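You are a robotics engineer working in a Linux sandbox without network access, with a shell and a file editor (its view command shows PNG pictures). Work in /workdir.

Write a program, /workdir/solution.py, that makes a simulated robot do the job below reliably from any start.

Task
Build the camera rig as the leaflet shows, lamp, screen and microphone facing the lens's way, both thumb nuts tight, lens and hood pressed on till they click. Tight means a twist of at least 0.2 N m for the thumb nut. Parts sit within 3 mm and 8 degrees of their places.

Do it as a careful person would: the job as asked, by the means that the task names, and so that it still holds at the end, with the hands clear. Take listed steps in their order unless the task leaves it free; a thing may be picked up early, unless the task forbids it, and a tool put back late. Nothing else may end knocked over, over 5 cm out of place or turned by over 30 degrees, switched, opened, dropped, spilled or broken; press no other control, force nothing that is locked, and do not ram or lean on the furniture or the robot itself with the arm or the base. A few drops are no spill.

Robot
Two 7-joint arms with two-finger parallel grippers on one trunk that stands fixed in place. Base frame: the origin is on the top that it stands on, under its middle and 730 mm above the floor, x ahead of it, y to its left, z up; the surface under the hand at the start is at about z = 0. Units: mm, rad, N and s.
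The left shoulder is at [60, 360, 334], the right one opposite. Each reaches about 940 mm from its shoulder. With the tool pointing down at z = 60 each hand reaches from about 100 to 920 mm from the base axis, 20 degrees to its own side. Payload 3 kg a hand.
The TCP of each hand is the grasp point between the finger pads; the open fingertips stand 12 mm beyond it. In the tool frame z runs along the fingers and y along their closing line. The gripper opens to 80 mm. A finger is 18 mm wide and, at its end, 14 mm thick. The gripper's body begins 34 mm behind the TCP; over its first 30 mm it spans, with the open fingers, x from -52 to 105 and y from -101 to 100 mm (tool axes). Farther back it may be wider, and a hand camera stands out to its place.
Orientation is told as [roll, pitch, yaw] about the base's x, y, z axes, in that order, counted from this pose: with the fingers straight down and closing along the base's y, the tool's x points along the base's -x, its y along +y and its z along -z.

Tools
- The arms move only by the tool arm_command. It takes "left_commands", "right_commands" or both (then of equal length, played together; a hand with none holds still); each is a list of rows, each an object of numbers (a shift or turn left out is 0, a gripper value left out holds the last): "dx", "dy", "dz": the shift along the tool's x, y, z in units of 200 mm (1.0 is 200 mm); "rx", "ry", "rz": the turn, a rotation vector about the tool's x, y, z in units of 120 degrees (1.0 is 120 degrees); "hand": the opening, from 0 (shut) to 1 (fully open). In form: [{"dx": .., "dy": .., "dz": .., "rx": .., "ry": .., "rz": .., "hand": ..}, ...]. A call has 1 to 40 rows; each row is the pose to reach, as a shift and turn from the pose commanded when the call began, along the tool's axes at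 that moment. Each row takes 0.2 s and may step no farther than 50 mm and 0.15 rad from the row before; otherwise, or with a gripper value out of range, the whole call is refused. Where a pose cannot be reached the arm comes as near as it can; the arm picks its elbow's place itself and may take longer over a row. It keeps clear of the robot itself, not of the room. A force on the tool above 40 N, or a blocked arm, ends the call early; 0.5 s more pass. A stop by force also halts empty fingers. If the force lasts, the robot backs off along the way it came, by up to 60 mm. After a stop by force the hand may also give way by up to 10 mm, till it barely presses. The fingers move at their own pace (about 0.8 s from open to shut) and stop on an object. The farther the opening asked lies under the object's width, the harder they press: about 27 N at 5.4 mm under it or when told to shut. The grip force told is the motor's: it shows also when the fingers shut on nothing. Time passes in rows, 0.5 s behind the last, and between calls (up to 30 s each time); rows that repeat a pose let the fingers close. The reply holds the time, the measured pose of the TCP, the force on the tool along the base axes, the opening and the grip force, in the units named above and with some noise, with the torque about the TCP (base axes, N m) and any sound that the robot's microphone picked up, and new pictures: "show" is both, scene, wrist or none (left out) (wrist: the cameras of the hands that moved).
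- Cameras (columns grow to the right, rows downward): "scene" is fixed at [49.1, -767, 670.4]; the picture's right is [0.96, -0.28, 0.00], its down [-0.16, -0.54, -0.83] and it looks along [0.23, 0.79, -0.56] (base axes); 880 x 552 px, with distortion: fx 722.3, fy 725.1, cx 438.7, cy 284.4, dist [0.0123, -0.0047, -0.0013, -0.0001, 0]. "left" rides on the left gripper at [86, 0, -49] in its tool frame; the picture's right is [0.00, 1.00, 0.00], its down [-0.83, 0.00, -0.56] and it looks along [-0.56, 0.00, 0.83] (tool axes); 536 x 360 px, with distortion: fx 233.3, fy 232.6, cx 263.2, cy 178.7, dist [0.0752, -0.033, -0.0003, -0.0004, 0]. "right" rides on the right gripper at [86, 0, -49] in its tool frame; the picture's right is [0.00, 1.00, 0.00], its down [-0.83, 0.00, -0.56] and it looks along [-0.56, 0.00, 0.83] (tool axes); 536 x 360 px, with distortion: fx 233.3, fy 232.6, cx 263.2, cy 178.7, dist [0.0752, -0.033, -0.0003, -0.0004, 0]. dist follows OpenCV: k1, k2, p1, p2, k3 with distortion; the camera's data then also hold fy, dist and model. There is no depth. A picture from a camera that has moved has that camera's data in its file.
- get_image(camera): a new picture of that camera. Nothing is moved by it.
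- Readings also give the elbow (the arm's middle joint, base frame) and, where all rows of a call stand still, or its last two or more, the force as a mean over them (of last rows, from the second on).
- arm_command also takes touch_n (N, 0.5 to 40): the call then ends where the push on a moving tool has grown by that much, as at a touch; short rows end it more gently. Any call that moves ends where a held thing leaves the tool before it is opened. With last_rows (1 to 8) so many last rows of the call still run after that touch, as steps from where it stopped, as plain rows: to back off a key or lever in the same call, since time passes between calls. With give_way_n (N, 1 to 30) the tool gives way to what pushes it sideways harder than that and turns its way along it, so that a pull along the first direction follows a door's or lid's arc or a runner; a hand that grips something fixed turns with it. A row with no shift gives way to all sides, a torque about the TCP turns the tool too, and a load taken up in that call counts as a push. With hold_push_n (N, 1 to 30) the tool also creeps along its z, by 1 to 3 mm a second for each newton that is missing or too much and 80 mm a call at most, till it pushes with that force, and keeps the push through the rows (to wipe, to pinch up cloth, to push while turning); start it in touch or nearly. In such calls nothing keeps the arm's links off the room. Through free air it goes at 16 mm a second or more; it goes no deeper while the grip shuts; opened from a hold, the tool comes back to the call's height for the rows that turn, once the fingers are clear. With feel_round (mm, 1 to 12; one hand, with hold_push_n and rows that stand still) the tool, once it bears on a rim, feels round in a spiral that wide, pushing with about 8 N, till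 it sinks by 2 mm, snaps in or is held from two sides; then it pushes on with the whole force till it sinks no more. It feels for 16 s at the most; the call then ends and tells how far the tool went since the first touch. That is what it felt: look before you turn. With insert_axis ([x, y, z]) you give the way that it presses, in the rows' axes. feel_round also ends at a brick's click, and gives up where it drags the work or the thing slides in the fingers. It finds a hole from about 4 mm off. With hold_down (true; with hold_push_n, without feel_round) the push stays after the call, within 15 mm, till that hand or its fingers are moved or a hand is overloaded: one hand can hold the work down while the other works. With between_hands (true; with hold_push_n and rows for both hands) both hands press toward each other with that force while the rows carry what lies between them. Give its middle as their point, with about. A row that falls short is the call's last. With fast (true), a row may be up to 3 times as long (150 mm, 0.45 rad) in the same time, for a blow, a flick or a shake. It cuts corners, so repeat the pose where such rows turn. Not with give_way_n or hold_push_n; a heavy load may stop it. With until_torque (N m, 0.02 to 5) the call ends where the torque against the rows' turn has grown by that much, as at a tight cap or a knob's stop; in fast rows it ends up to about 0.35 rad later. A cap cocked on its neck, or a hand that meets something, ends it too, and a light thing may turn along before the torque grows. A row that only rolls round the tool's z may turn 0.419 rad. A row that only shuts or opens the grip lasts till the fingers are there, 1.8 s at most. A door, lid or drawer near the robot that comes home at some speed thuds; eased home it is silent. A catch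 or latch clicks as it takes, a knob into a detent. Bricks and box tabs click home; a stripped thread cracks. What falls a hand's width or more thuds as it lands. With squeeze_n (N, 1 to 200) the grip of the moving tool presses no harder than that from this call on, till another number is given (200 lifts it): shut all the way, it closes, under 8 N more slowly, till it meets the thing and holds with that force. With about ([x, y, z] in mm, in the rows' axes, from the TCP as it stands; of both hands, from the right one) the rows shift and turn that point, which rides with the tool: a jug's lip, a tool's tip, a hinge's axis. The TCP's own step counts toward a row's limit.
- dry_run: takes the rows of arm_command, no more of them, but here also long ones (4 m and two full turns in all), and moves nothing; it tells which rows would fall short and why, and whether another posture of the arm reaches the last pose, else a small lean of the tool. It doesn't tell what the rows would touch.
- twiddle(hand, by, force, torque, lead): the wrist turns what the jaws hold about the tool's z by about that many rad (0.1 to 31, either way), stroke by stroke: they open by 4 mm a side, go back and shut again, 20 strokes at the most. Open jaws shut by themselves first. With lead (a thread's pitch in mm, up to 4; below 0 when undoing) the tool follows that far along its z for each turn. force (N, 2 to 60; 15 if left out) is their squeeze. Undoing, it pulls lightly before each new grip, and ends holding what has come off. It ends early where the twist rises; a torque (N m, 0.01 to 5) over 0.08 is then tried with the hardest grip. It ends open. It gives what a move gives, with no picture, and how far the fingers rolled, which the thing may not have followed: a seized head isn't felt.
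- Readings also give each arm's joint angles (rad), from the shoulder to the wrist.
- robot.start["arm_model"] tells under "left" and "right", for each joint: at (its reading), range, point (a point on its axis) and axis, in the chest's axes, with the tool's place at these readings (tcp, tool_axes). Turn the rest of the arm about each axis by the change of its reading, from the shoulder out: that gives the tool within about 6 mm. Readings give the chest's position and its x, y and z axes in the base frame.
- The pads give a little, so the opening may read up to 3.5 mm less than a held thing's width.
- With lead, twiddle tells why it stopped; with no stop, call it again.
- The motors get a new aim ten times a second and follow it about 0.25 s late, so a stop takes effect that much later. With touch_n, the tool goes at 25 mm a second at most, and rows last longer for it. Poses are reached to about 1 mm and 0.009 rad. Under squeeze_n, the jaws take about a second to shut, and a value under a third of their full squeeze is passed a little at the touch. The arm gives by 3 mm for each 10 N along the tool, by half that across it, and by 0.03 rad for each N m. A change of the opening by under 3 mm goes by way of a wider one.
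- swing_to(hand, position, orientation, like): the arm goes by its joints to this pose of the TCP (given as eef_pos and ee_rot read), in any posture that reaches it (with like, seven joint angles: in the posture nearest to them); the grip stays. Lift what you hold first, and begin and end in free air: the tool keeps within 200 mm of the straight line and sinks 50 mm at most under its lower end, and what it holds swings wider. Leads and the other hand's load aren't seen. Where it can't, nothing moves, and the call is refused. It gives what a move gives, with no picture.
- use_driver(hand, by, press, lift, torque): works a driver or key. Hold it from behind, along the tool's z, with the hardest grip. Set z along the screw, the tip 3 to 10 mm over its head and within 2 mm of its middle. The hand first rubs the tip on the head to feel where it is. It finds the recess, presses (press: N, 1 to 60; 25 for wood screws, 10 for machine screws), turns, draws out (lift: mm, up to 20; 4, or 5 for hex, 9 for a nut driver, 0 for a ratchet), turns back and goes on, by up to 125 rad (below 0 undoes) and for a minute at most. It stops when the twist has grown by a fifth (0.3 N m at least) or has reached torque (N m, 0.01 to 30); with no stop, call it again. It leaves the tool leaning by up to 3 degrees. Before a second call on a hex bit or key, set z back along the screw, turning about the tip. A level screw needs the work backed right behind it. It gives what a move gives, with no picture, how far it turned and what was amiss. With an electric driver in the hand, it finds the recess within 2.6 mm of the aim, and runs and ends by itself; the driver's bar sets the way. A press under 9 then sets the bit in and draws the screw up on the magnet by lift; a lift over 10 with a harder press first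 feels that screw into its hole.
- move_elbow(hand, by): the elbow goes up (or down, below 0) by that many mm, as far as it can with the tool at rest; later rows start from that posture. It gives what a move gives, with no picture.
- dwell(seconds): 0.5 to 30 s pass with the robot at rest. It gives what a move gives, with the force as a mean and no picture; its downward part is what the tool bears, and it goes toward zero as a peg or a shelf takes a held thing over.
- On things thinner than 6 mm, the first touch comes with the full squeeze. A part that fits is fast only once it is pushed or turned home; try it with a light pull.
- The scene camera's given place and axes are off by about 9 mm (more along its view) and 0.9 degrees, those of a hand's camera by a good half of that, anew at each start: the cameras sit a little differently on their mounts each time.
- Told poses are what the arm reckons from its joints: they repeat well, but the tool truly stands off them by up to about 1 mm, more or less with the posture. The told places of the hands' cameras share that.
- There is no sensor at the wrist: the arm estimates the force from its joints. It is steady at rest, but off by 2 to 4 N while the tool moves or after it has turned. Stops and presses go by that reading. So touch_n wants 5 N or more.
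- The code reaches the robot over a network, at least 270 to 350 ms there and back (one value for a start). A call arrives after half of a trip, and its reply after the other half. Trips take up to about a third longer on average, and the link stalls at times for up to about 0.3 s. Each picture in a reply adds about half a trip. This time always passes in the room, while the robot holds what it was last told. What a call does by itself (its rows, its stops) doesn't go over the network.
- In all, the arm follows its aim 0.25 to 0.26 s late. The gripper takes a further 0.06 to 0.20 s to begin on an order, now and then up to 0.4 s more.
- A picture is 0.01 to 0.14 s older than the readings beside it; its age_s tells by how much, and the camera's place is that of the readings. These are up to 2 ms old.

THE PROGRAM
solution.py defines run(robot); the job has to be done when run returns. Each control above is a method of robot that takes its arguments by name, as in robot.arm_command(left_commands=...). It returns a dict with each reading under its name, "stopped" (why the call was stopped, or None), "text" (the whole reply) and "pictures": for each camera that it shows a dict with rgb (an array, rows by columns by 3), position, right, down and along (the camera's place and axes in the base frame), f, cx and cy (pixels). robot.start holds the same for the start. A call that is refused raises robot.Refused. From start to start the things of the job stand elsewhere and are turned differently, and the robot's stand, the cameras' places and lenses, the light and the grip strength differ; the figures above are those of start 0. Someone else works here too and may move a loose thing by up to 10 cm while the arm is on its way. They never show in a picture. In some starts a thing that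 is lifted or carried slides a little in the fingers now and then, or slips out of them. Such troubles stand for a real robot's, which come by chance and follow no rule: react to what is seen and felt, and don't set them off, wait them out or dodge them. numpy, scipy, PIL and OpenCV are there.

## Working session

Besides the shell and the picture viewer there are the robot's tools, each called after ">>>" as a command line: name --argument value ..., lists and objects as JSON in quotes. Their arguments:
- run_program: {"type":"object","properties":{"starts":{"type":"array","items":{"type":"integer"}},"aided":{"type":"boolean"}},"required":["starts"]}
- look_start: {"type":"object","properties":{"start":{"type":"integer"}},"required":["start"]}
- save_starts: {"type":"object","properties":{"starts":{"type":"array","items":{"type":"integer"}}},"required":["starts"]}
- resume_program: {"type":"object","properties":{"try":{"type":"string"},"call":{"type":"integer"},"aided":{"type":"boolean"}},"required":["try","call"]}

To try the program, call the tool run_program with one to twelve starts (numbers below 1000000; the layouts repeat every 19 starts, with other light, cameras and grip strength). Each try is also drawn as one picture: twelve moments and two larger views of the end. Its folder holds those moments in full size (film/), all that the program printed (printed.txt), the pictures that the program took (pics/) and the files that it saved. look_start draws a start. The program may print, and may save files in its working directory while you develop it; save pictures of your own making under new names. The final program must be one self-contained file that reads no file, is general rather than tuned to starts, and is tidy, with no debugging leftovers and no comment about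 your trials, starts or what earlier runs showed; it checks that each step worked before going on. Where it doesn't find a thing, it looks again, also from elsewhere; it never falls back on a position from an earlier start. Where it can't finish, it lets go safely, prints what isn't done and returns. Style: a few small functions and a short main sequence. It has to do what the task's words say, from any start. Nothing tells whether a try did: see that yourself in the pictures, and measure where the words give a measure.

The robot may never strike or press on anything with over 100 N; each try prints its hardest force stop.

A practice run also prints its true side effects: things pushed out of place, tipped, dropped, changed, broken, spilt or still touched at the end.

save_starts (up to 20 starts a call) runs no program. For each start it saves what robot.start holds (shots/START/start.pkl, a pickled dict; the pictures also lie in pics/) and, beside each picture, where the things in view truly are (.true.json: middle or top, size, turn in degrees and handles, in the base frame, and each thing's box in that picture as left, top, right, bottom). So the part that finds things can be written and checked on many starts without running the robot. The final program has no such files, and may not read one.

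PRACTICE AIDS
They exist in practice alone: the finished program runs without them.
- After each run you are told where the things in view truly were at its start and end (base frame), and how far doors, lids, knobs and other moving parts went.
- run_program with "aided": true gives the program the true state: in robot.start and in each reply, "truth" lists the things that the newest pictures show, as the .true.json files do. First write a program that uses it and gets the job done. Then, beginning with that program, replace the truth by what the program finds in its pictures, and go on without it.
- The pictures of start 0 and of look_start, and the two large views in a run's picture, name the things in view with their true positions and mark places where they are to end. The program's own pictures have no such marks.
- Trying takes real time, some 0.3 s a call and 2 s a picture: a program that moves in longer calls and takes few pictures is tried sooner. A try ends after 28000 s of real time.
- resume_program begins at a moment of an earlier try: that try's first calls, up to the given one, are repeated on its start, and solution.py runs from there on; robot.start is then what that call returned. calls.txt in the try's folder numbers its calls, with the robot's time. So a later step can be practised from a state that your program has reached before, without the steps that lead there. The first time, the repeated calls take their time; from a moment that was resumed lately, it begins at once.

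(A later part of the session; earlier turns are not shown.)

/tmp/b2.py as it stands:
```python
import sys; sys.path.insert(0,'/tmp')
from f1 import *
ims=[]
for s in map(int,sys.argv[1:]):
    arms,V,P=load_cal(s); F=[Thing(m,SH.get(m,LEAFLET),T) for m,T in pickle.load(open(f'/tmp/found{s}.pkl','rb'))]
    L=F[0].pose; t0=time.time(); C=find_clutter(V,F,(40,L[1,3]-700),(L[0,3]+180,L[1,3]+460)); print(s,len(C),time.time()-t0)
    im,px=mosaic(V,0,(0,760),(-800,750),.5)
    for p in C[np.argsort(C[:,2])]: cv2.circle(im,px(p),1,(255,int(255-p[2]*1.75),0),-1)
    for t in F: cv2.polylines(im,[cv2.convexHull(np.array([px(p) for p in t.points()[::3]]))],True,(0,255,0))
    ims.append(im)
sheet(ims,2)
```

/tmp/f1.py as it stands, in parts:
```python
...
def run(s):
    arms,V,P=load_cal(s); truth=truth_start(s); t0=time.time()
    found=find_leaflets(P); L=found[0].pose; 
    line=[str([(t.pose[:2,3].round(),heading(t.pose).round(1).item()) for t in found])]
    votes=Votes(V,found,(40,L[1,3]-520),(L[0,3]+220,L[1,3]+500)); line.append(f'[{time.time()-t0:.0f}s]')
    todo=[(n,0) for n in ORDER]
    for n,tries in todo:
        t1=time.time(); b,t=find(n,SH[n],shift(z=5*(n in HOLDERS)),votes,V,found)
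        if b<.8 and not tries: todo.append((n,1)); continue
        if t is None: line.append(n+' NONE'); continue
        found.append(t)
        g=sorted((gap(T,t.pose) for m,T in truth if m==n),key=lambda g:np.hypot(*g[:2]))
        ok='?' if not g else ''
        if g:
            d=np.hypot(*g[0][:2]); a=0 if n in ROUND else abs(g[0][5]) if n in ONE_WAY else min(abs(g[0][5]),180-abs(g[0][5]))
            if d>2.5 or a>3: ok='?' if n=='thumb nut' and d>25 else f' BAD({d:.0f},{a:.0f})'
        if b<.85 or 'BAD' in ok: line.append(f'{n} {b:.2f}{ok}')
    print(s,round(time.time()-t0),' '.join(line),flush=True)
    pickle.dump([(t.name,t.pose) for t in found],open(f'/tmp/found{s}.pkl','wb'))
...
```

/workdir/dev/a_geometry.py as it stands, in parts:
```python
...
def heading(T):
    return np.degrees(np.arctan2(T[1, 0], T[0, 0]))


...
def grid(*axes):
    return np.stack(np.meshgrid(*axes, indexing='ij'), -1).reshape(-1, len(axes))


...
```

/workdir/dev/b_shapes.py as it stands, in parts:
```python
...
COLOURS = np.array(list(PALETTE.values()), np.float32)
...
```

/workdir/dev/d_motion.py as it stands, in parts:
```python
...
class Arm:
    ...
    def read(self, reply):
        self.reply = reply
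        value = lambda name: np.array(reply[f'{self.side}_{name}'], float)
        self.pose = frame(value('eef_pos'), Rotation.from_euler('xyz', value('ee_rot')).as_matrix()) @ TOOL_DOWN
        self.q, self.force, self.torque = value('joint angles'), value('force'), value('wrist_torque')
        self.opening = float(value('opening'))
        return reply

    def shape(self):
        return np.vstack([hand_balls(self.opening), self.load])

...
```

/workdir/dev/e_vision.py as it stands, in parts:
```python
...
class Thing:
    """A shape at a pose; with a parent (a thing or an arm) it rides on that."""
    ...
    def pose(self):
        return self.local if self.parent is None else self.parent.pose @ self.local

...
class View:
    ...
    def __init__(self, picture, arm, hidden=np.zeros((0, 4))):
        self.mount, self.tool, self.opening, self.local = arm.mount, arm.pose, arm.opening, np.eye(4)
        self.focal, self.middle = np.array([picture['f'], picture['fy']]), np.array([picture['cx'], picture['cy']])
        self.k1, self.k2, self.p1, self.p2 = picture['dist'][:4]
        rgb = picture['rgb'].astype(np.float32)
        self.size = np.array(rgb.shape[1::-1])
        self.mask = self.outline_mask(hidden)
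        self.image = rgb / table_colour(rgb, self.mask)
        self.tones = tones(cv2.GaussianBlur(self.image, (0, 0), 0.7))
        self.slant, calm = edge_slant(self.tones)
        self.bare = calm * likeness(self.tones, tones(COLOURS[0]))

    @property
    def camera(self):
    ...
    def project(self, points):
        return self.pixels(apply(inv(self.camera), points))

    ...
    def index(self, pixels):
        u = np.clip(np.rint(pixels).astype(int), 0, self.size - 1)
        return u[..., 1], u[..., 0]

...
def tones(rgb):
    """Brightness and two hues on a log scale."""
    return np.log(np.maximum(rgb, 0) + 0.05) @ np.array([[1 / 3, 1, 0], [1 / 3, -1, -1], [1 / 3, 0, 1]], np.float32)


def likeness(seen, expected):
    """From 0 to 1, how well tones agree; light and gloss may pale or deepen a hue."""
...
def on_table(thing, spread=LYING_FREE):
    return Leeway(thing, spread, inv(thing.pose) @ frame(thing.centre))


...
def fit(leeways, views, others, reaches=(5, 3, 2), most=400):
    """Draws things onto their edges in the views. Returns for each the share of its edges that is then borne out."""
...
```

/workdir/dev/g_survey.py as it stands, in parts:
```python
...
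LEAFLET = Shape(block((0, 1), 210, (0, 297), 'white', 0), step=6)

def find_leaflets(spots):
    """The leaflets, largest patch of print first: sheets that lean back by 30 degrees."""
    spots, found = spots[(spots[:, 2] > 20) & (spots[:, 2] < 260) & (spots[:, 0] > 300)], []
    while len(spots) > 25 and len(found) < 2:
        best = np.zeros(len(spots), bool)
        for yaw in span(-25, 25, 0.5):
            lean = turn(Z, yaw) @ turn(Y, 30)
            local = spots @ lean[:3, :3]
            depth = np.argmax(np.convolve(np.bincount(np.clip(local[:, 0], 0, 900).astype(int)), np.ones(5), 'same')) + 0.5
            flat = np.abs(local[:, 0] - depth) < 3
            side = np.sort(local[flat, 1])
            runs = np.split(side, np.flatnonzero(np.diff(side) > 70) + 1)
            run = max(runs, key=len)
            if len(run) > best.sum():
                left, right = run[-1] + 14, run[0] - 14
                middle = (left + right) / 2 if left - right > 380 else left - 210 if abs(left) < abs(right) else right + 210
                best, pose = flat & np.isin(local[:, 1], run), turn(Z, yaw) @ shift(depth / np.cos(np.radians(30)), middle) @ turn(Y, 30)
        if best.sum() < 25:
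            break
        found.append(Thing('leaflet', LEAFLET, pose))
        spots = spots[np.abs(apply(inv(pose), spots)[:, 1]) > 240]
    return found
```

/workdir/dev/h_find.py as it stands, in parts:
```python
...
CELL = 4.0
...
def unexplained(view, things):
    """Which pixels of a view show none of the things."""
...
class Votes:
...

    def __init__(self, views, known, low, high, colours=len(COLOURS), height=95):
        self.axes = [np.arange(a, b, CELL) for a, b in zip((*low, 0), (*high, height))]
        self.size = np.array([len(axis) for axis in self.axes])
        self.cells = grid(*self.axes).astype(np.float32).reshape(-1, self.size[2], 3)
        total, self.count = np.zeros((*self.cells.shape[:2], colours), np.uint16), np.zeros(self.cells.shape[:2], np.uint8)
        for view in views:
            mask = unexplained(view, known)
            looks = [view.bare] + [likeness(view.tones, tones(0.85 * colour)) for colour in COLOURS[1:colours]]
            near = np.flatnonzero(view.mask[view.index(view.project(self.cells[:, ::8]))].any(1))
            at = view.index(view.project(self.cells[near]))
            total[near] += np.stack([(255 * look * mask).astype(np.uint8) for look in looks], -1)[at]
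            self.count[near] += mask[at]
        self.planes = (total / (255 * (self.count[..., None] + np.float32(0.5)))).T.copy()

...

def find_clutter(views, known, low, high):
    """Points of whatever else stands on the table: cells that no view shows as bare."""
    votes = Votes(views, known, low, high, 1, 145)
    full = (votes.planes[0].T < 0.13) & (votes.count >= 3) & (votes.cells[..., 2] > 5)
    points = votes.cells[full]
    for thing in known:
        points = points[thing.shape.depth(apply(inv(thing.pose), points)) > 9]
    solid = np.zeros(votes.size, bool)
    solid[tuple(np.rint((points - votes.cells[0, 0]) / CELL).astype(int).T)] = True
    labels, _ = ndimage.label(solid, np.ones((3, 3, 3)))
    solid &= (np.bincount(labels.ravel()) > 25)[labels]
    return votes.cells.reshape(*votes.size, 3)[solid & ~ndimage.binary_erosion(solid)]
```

View /workdir/v/a.png

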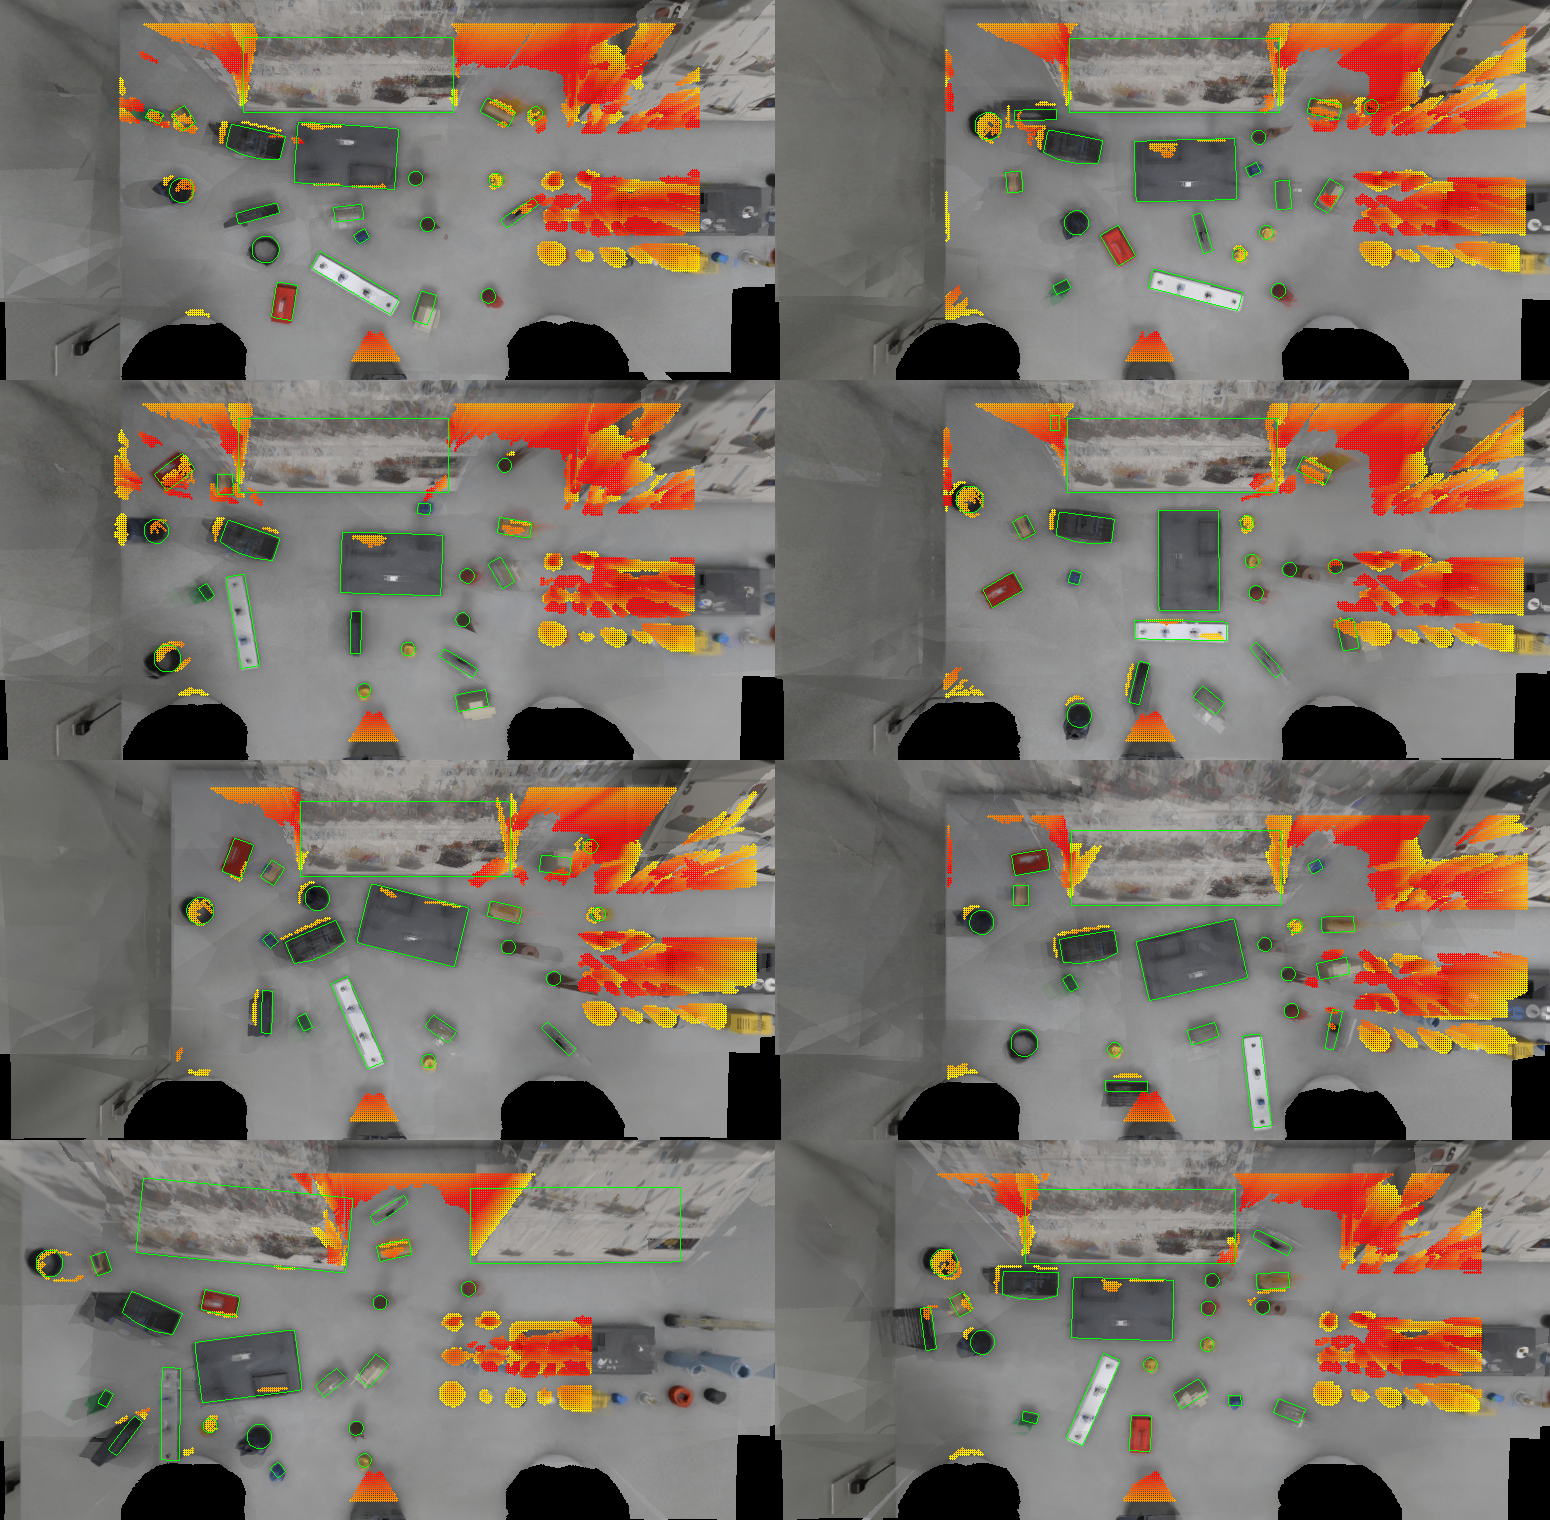

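```bash
cd /workdir/dev; python - <<'E'
s=open('e_vision.py').read()
s=s.replace("        self.bare = calm * likeness(self.tones, tones(COLOURS[0]))\n","""        self.bare = calm * likeness(self.tones, tones(COLOURS[0]))
        self.plain = (calm > 0.4) & (self.tones[..., 0] > -1.1) & (np.hypot(self.tones[..., 1], self.tones[..., 2]) < 0.14)
""")
open('e_vision.py','w').write(s)
s=open('h_find.py').read()
a=s.index('def find_clutter')
s=s[:a]+'''def find_clutter(views, known, low, high):
    """Points of whatever else stands on the table: cells that hardly any view shows as plain ground."""
    axes = [np.arange(a, b, CELL) for a, b in zip((*low, 6), (*high, 130))]
    cells = grid(*axes).astype(np.float32).reshape(-1, len(axes[2]), 3)
    busy, plain = np.zeros((2, *cells.shape[:2]), np.uint8)
    for view in views:
        mask = ndimage.binary_erosion(unexplained(view, known), iterations=4)
        near = np.flatnonzero(view.mask[view.index(view.project(cells[:, ::8]))].any(1))
        at = view.index(view.project(cells[near]))
        busy[near] += (mask & ~view.plain)[at]
        plain[near] += (view.mask & view.plain & unexplained(view, known))[at]
    solid = (busy >= 3 + 4 * plain.astype(int)).reshape([len(axis) for axis in axes])
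    labels, _ = ndimage.label(solid, np.ones((3, 3, 3)))
    solid &= np.isin(labels, labels[..., :4]) & (np.bincount(labels.ravel()) > 40)[labels]
    return cells.reshape(-1, 3)[(solid & ~ndimage.binary_erosion(solid)).ravel()]
'''
s=s.replace("def __init__(self, views, known, low, high, colours=len(COLOURS), height=95):","def __init__(self, views, known, low, high):").replace("(*high, height))]","(*high, 95))]").replace("2], colours), np.uint16)","2], len(COLOURS)), np.uint16)").replace("COLOURS[1:colours]","COLOURS[1:]")
open('h_find.py','w').write(s)
s=open('g_survey.py').read()
s=s.replace("def find_leaflets(spots):","def find_leaflets(spots, views):")
s=s.replace("""        found.append(Thing('leaflet', LEAFLET, pose))
""","""        found.append(Thing('leaflet', LEAFLET, pose))
        fit([on_table(found[-1], (1, 20, 0, 0, 0, 1))], views, found, (16, 8, 4, 2))
""")
open('g_survey.py','w').write(s)
s=open('/tmp/f1.py').read()
s=s.replace("find_leaflets(P)","find_leaflets(P,V)")
open('/tmp/f1.py','w').write(s)
s=open('/tmp/b2.py').read()
s=s.replace("    L=F[0].pose;","    F=find_leaflets(P,V)+[t for t in F if t.name!='leaflet']; print(F[0].pose[:2,3],heading(F[0].pose)); L=F[0].pose;")
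open('/tmp/b2.py','w').write(s)
E
export OMP_NUM_THREADS=1 OPENBLAS_NUM_THREADS=1; python /tmp/b2.py 0 1 4 9 10 11 15 16
```

```text
[539.67  51.14] 0.07644973820411982
0 16952 2.071932315826416
[539.39 -49.17] 0.09012890727532645
1 22077 1.538374423980713
[538.89  49.27] -0.07562364230159657
4 16973 1.4558801651000977
[538.85 -49.43] 0.15345106932881095
9 21689 1.6899890899658203
[531.97 -64.98] -0.1295149128766816
10 18058 2.069829225540161
[472.47 -56.67] 0.1650169591345041
11 20380 1.809399127960205
[518.54 270.73] -5.298233066665691
15 8406 1.8372657299041748
[517.16  37.48] 0.08511646494618924
16 16131 1.330761432647705
```

View /workdir/v/a.png

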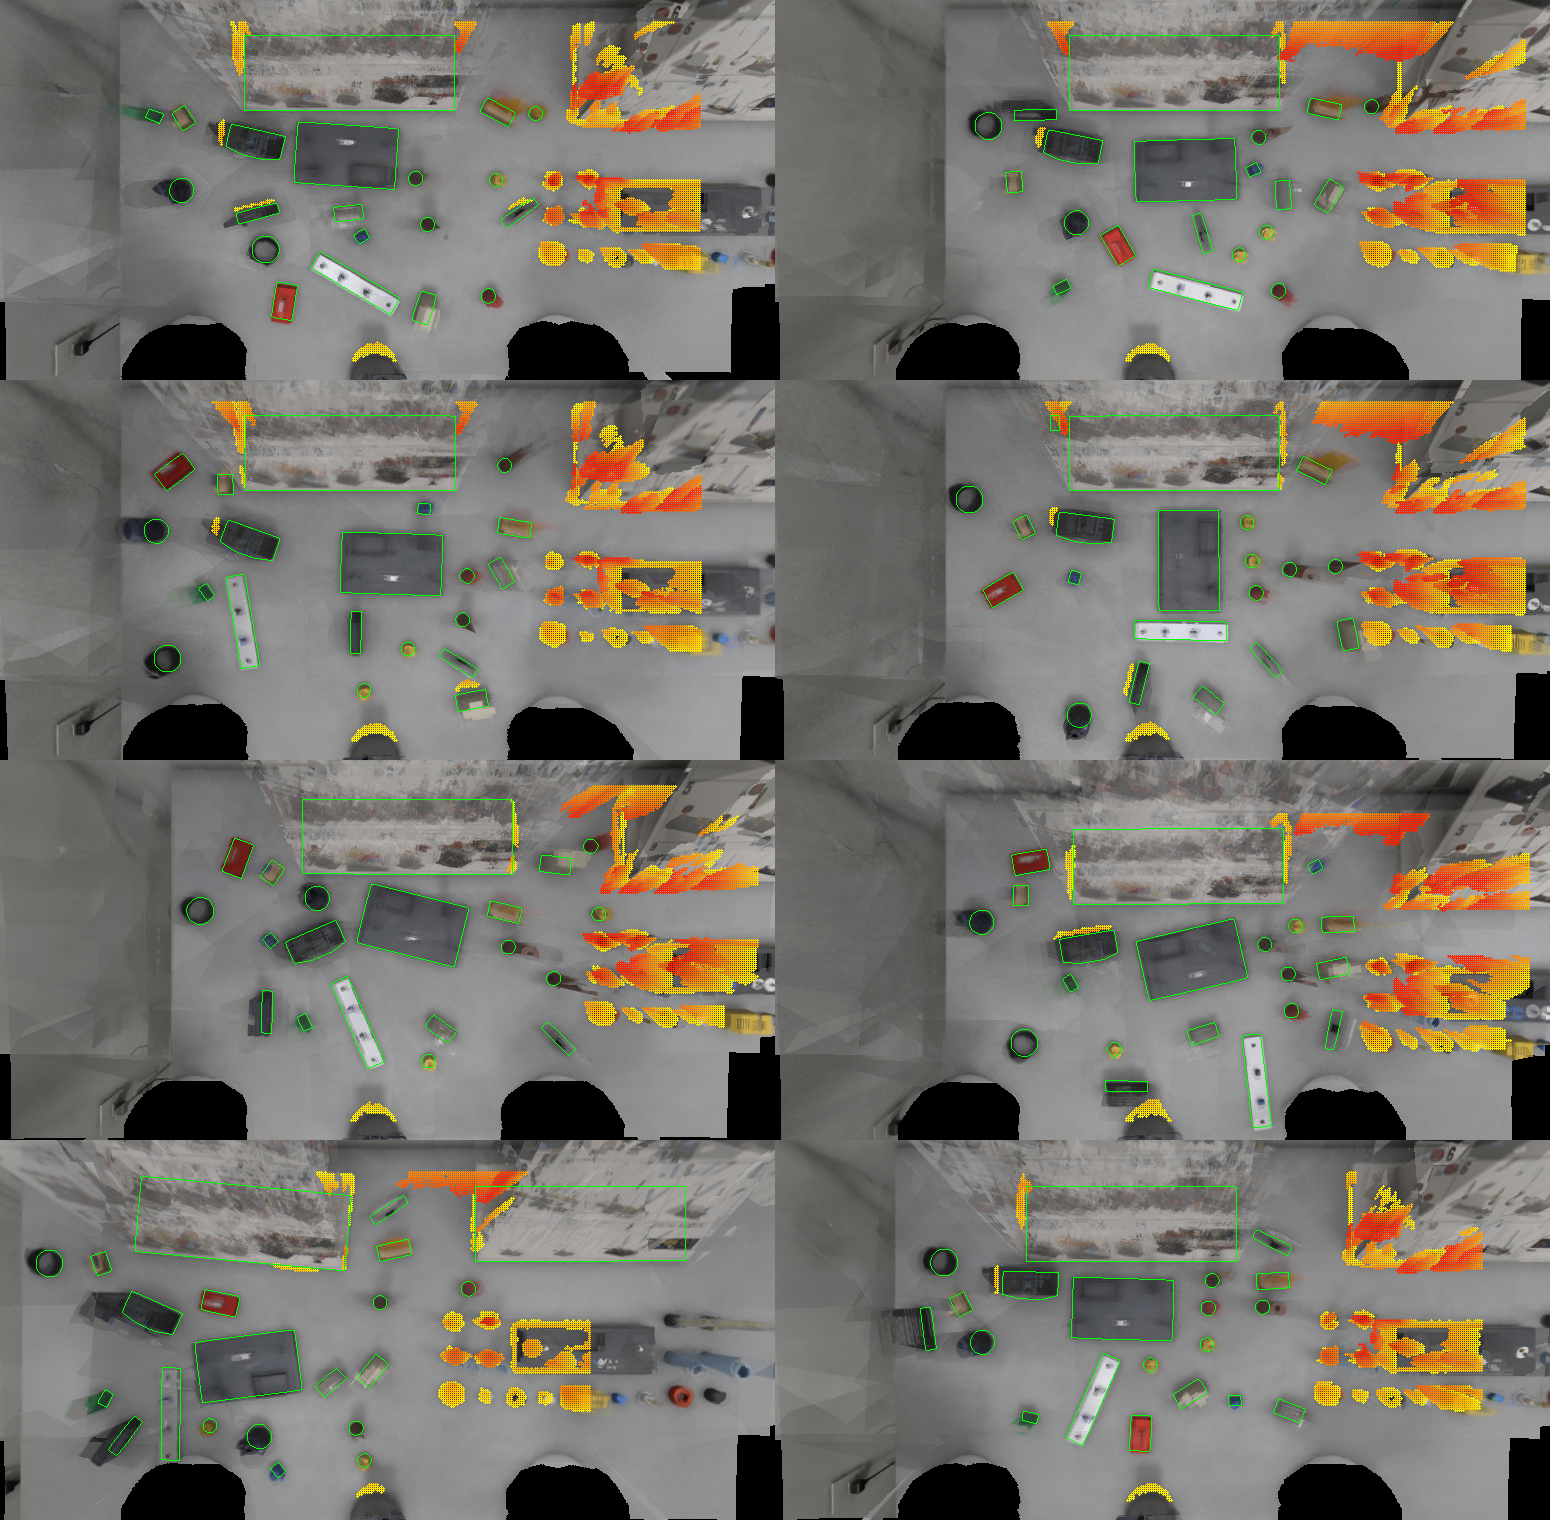

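```bash
cd /workdir; ls; wc -l dev/*.py; cat dev/a_geometry.py dev/b_shapes.py
```

```text
dev
pics
runs
shots
solution.py
start0
v
   75 dev/a_geometry.py
  128 dev/b_shapes.py
   37 dev/base0.py
   98 dev/c_arm.py
   14 dev/crop.py
  162 dev/d_motion.py
   94 dev/devlib.py
  273 dev/e_vision.py
   58 dev/f_parts.py
   71 dev/g_survey.py
  152 dev/h_find.py
   31 dev/kin0.py
   55 dev/model9.py
   26 dev/survey0.py
   47 dev/tour.py
   55 dev/vis0.py
 1376 total
import itertools

import cv2
import numpy as np
from scipy import ndimage
from scipy.optimize import least_squares
from scipy.spatial import cKDTree
from scipy.spatial.transform import Rotation

# ---------------------------------------------------------------- poses (4 x 4, mm)

X, Y, Z = np.eye(3)
RNG = np.random.default_rng(0)


class Trouble(Exception):
    """A step did not work out."""


def frame(p=(0, 0, 0), R=np.eye(3)):
    T = np.eye(4)
    T[:3, :3], T[:3, 3] = R, p
    return T


def shift(x=0.0, y=0.0, z=0.0):
    return frame((x, y, z))


def turn(axis, degrees):
    return frame(R=Rotation.from_rotvec(np.radians(degrees) * axis).as_matrix())


def nudge(v):
    """Pose from a shift (mm) and a rotation vector (degrees)."""
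    return frame(v[:3], Rotation.from_rotvec(np.radians(v[3:])).as_matrix())


def inv(T):
    return np.linalg.inv(T)


def apply(T, points):
    return points @ np.swapaxes(T[..., :3, :3], -1, -2) + (T[:3, 3] if T.ndim == 2 else T[..., None, :3, 3])


def moved(T, offset):
    T = T.copy()
    T[..., :3, 3] += offset
    return T


def unit(v):
    return v / np.maximum(np.linalg.norm(v, axis=-1, keepdims=True), 1e-9)


def gap(A, B):
    """Shift (mm) and rotation vector (degrees) from A to B in A's axes."""
    D = inv(A) @ B
    return np.r_[D[:3, 3], np.degrees(Rotation.from_matrix(D[:3, :3]).as_rotvec())]


def heading(T):
    return np.degrees(np.arctan2(T[1, 0], T[0, 0]))


def span(lo, hi, step):
    return np.linspace(lo, hi, int(np.ceil(abs(hi - lo) / step)) + 1)


def grid(*axes):
    return np.stack(np.meshgrid(*axes, indexing='ij'), -1).reshape(-1, len(axes))


TOOL_DOWN = turn(Y, 180)
from a_geometry import *
# ---------------------------------------------------------------- shapes made of blocks and cylinders

# Colours as seen beside the grey table, which counts as (1, 1, 1).
PALETTE = dict(table=(.92, .92, .92), black=(.35, .35, .37), hole=(.15, .15, .16), slate=(.47, .48, .52), steel=(1.25, 1.25, 1.28),
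               white=(1.38, 1.37, 1.35), beige=(1.25, 1.19, 1.05), wood=(1.0, .82, .61), gold=(1.2, 1.0, .5), amber=(1.45, .88, .32),
               red=(.98, .36, .32), brown=(.67, .5, .43), green=(.45, .84, .58), blue=(.43, .6, .96), screen=(.44, .5, .63),
               glass=(.07, .09, .2), leds=(1.3, 1.2, 1.0), vents=(.8, .8, .82), open=(.6, .6, .6))
COLOURS = np.array(list(PALETTE.values()), np.float32)
UNSURE = [list(PALETTE).index(name) for name in ('steel', 'open')]
EDGE_STEP = 2.0


class Solid:
    """A block (narrower at the top by taper) or an upright cylinder, with softened edges."""

    def __init__(self, place, half, colour, soft, taper=0.0, is_round=False):
        self.place, self.half, self.soft, self.taper, self.is_round = place, np.array(half, float), soft, taper, is_round
        self.colour = list(PALETTE).index(colour)
        slope = taper / (2 * half[2])
        self.normals = unit(np.array([X + slope * Z, -X + slope * Z, Y + slope * Z, -Y + slope * Z, Z, -Z]))
        self.depths = (self.normals * (np.array([X, -X, Y, -Y, Z, -Z]) * self.corner(np.array([1, 1, 0])) + [0, 0, 1] * np.array([[0]] * 4 + [[1], [-1]]) * half[2])).sum(1)
        rim = self.ring(half[0], 8) if is_round else grid((-1, 1), (-1, 1), (0,))
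        self.hull = apply(place, self.corner(np.vstack([rim + Z, rim - Z])))

    def corner(self, signs):
        """Points given by shares (-1 to 1) of the half sizes."""
        return signs * (self.half - self.taper * (signs[..., 2:] + 1) / 2 * [1, 1, 0])

    def ring(self, radius, step):
        angle = np.linspace(0, 2 * np.pi, max(12, int(2 * np.pi * radius / step)), endpoint=False)
        return np.c_[np.cos(angle), np.sin(angle), 0 * angle]

    def edges(self):
        """Rows of: centre of the softened edge, tangent, the two face normals, radius, side (of a cylinder's outline)."""
        rows = []

        def add(points, tangent, a, b, radius, side=0):
            one = np.ones((len(points), 1))
            core = points - (not side) * radius * (a + b) / (1 + (one * a * b).sum(1, keepdims=True))
            R = self.place[:3, :3].T
            rows.append(np.c_[apply(self.place, core), one * tangent @ R, one * a @ R, one * b @ R, one * radius, one * side])

        def shares(length):
            count = int(max(length - 2 * self.soft - 1, 0) / EDGE_STEP + 0.5)
            return ((np.arange(count) + 0.5) / max(count, 1) * 2 - 1)[:, None] * (1 - (2 * self.soft + 1) / length)

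        if self.is_round:
            out = self.ring(self.half[0], EDGE_STEP)
            for sign in (1, -1):
                add(out * self.half[0] + sign * self.half[2] * Z, np.cross(Z, out), out, sign * Z, self.soft)
                add(shares(2 * self.half[2]) * self.half[2] * Z, Z, X, Y, self.half[0], sign)
        else:
            faces = np.array([X, -X, Y, -Y, Z, -Z])
            for i, j in itertools.combinations(range(6), 2):
                along = np.abs(np.cross(faces[i], faces[j]))
                if along.any():
                    points = self.corner(faces[i] + faces[j] + shares(2 * self.half @ along) * along)
                    add(points, unit(np.cross(self.normals[i], self.normals[j])), self.normals[i], self.normals[j], self.soft)
        return np.vstack(rows)

    def skin(self, step):
        """Rows of: surface point, normal, colour."""
        if self.is_round:
            radius, _, height = self.half
            out = self.ring(radius, step)
            sheets = [(out * radius + z * Z, out) for z in span(-height, height, step)]
            sheets += [(self.ring(r, step) * r + sign * height * Z, sign * Z) for r in span(0.5, radius - 0.5, step) for sign in (1, -1)]
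        else:
            sheets = [(self.corner(grid(*[span(-1, 1, step / self.half[k]) if k != i // 2 else [1 - 2 * (i % 2)] for k in range(3)])), normal)
                      for i, normal in enumerate(self.normals)]
        return np.vstack([np.c_[apply(self.place, p), np.broadcast_to(n, p.shape) @ self.place[:3, :3].T, np.full(len(p), self.colour)]
                          for p, n in sheets])

    def depth(self, points):
        """About how far the points are outside (below 0: inside)."""
        p = apply(inv(self.place), points)
        flat = (p @ self.normals.T - self.depths).max(-1)
        return np.maximum(flat, np.hypot(p[..., 0], p[..., 1]) - self.half[0]) if self.is_round else flat


def block(x, y, z, colour, soft=0.3, taper=0.0):
    """A block from its extents, each (low, high) or a half width."""
    lo, hi = np.array([(-e, e) if np.isscalar(e) else e for e in (x, y, z)], float).T
    return Solid(shift(*(lo + hi) / 2), (hi - lo) / 2, colour, soft, taper)


def cylinder(radius, z, colour, soft=0.2, at=np.eye(4)):
    return Solid(at @ shift(z=sum(z) / 2), (radius, radius, (z[1] - z[0]) / 2), colour, soft, is_round=True)


class Shape:
    """A rigid thing: its solids, their edges and points on its surface."""

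    def __init__(self, *solids, step=3.0):
        self.solids = solids
        self.edges = np.vstack([s.edges() for s in solids])
        self.main_edges = np.vstack([s.edges() for s in solids if s.half.min() > 1 or s is solids[0]])
        self.local = np.array([inv(s.place) for s in solids])
        self.normals, self.depths = np.array([s.normals for s in solids]), np.array([s.depths for s in solids])
        self.radii = np.array([s.half[0] if s.is_round else 1e4 for s in solids])
        self.colours = np.array([s.colour for s in solids])
        skin = np.vstack([s.skin(step) for s in solids])
        self.skin = skin[self.depth(skin[:, :3] + 0.05 * skin[:, 3:6]) > 0]
        self.points = self.skin[:, :3]
        self.centre = (self.points.min(0) + self.points.max(0)) / 2
        self.radius = np.linalg.norm(self.points - self.centre, axis=1).max()

    def depth(self, points):
        return np.min([s.depth(points) for s in self.solids], 0)

    def cast(self, origin, rays):
        """Where rays (origin + t * ray) first meet the shape: t (or infinity), the colour and the normal."""
        o = self.local[:, :3, :3] @ origin + self.local[:, :3, 3]
        d = rays @ self.local[:, :3, :3].transpose(0, 2, 1)
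        rate = self.normals @ d.transpose(0, 2, 1) + 1e-12
        t = (self.depths - (self.normals @ o[..., None])[..., 0])[..., None] / rate
        entries = np.where(rate < 0, t, -np.inf)
        a, b = d[..., 0] ** 2 + d[..., 1] ** 2 + 1e-12, d[..., 0] * o[:, None, 0] + d[..., 1] * o[:, None, 1]
        square = b * b - a * (o[:, 0] ** 2 + o[:, 1] ** 2 - self.radii ** 2)[:, None]
        root = np.sqrt(np.abs(square))
        wall = (-b - root) / a
        enter, leave = np.maximum(entries.max(1), wall), np.minimum(np.where(rate > 0, t, np.inf).min(1), (root - b) / a)
        enter[(square < 0) | (enter > leave) | (enter < 0)] = np.inf
        k, n = enter.argmin(0), np.arange(len(rays))
        normal = np.where((enter[k, n] == wall[k, n])[:, None], unit((o[k] + wall[k, n, None] * d[k, n]) * [1, 1, 0]),
                          self.normals[k, entries[k, :, n].argmax(1)])
        return enter[k, n], self.colours[k], (normal[:, None] @ self.local[k, :3, :3])[:, 0]
```

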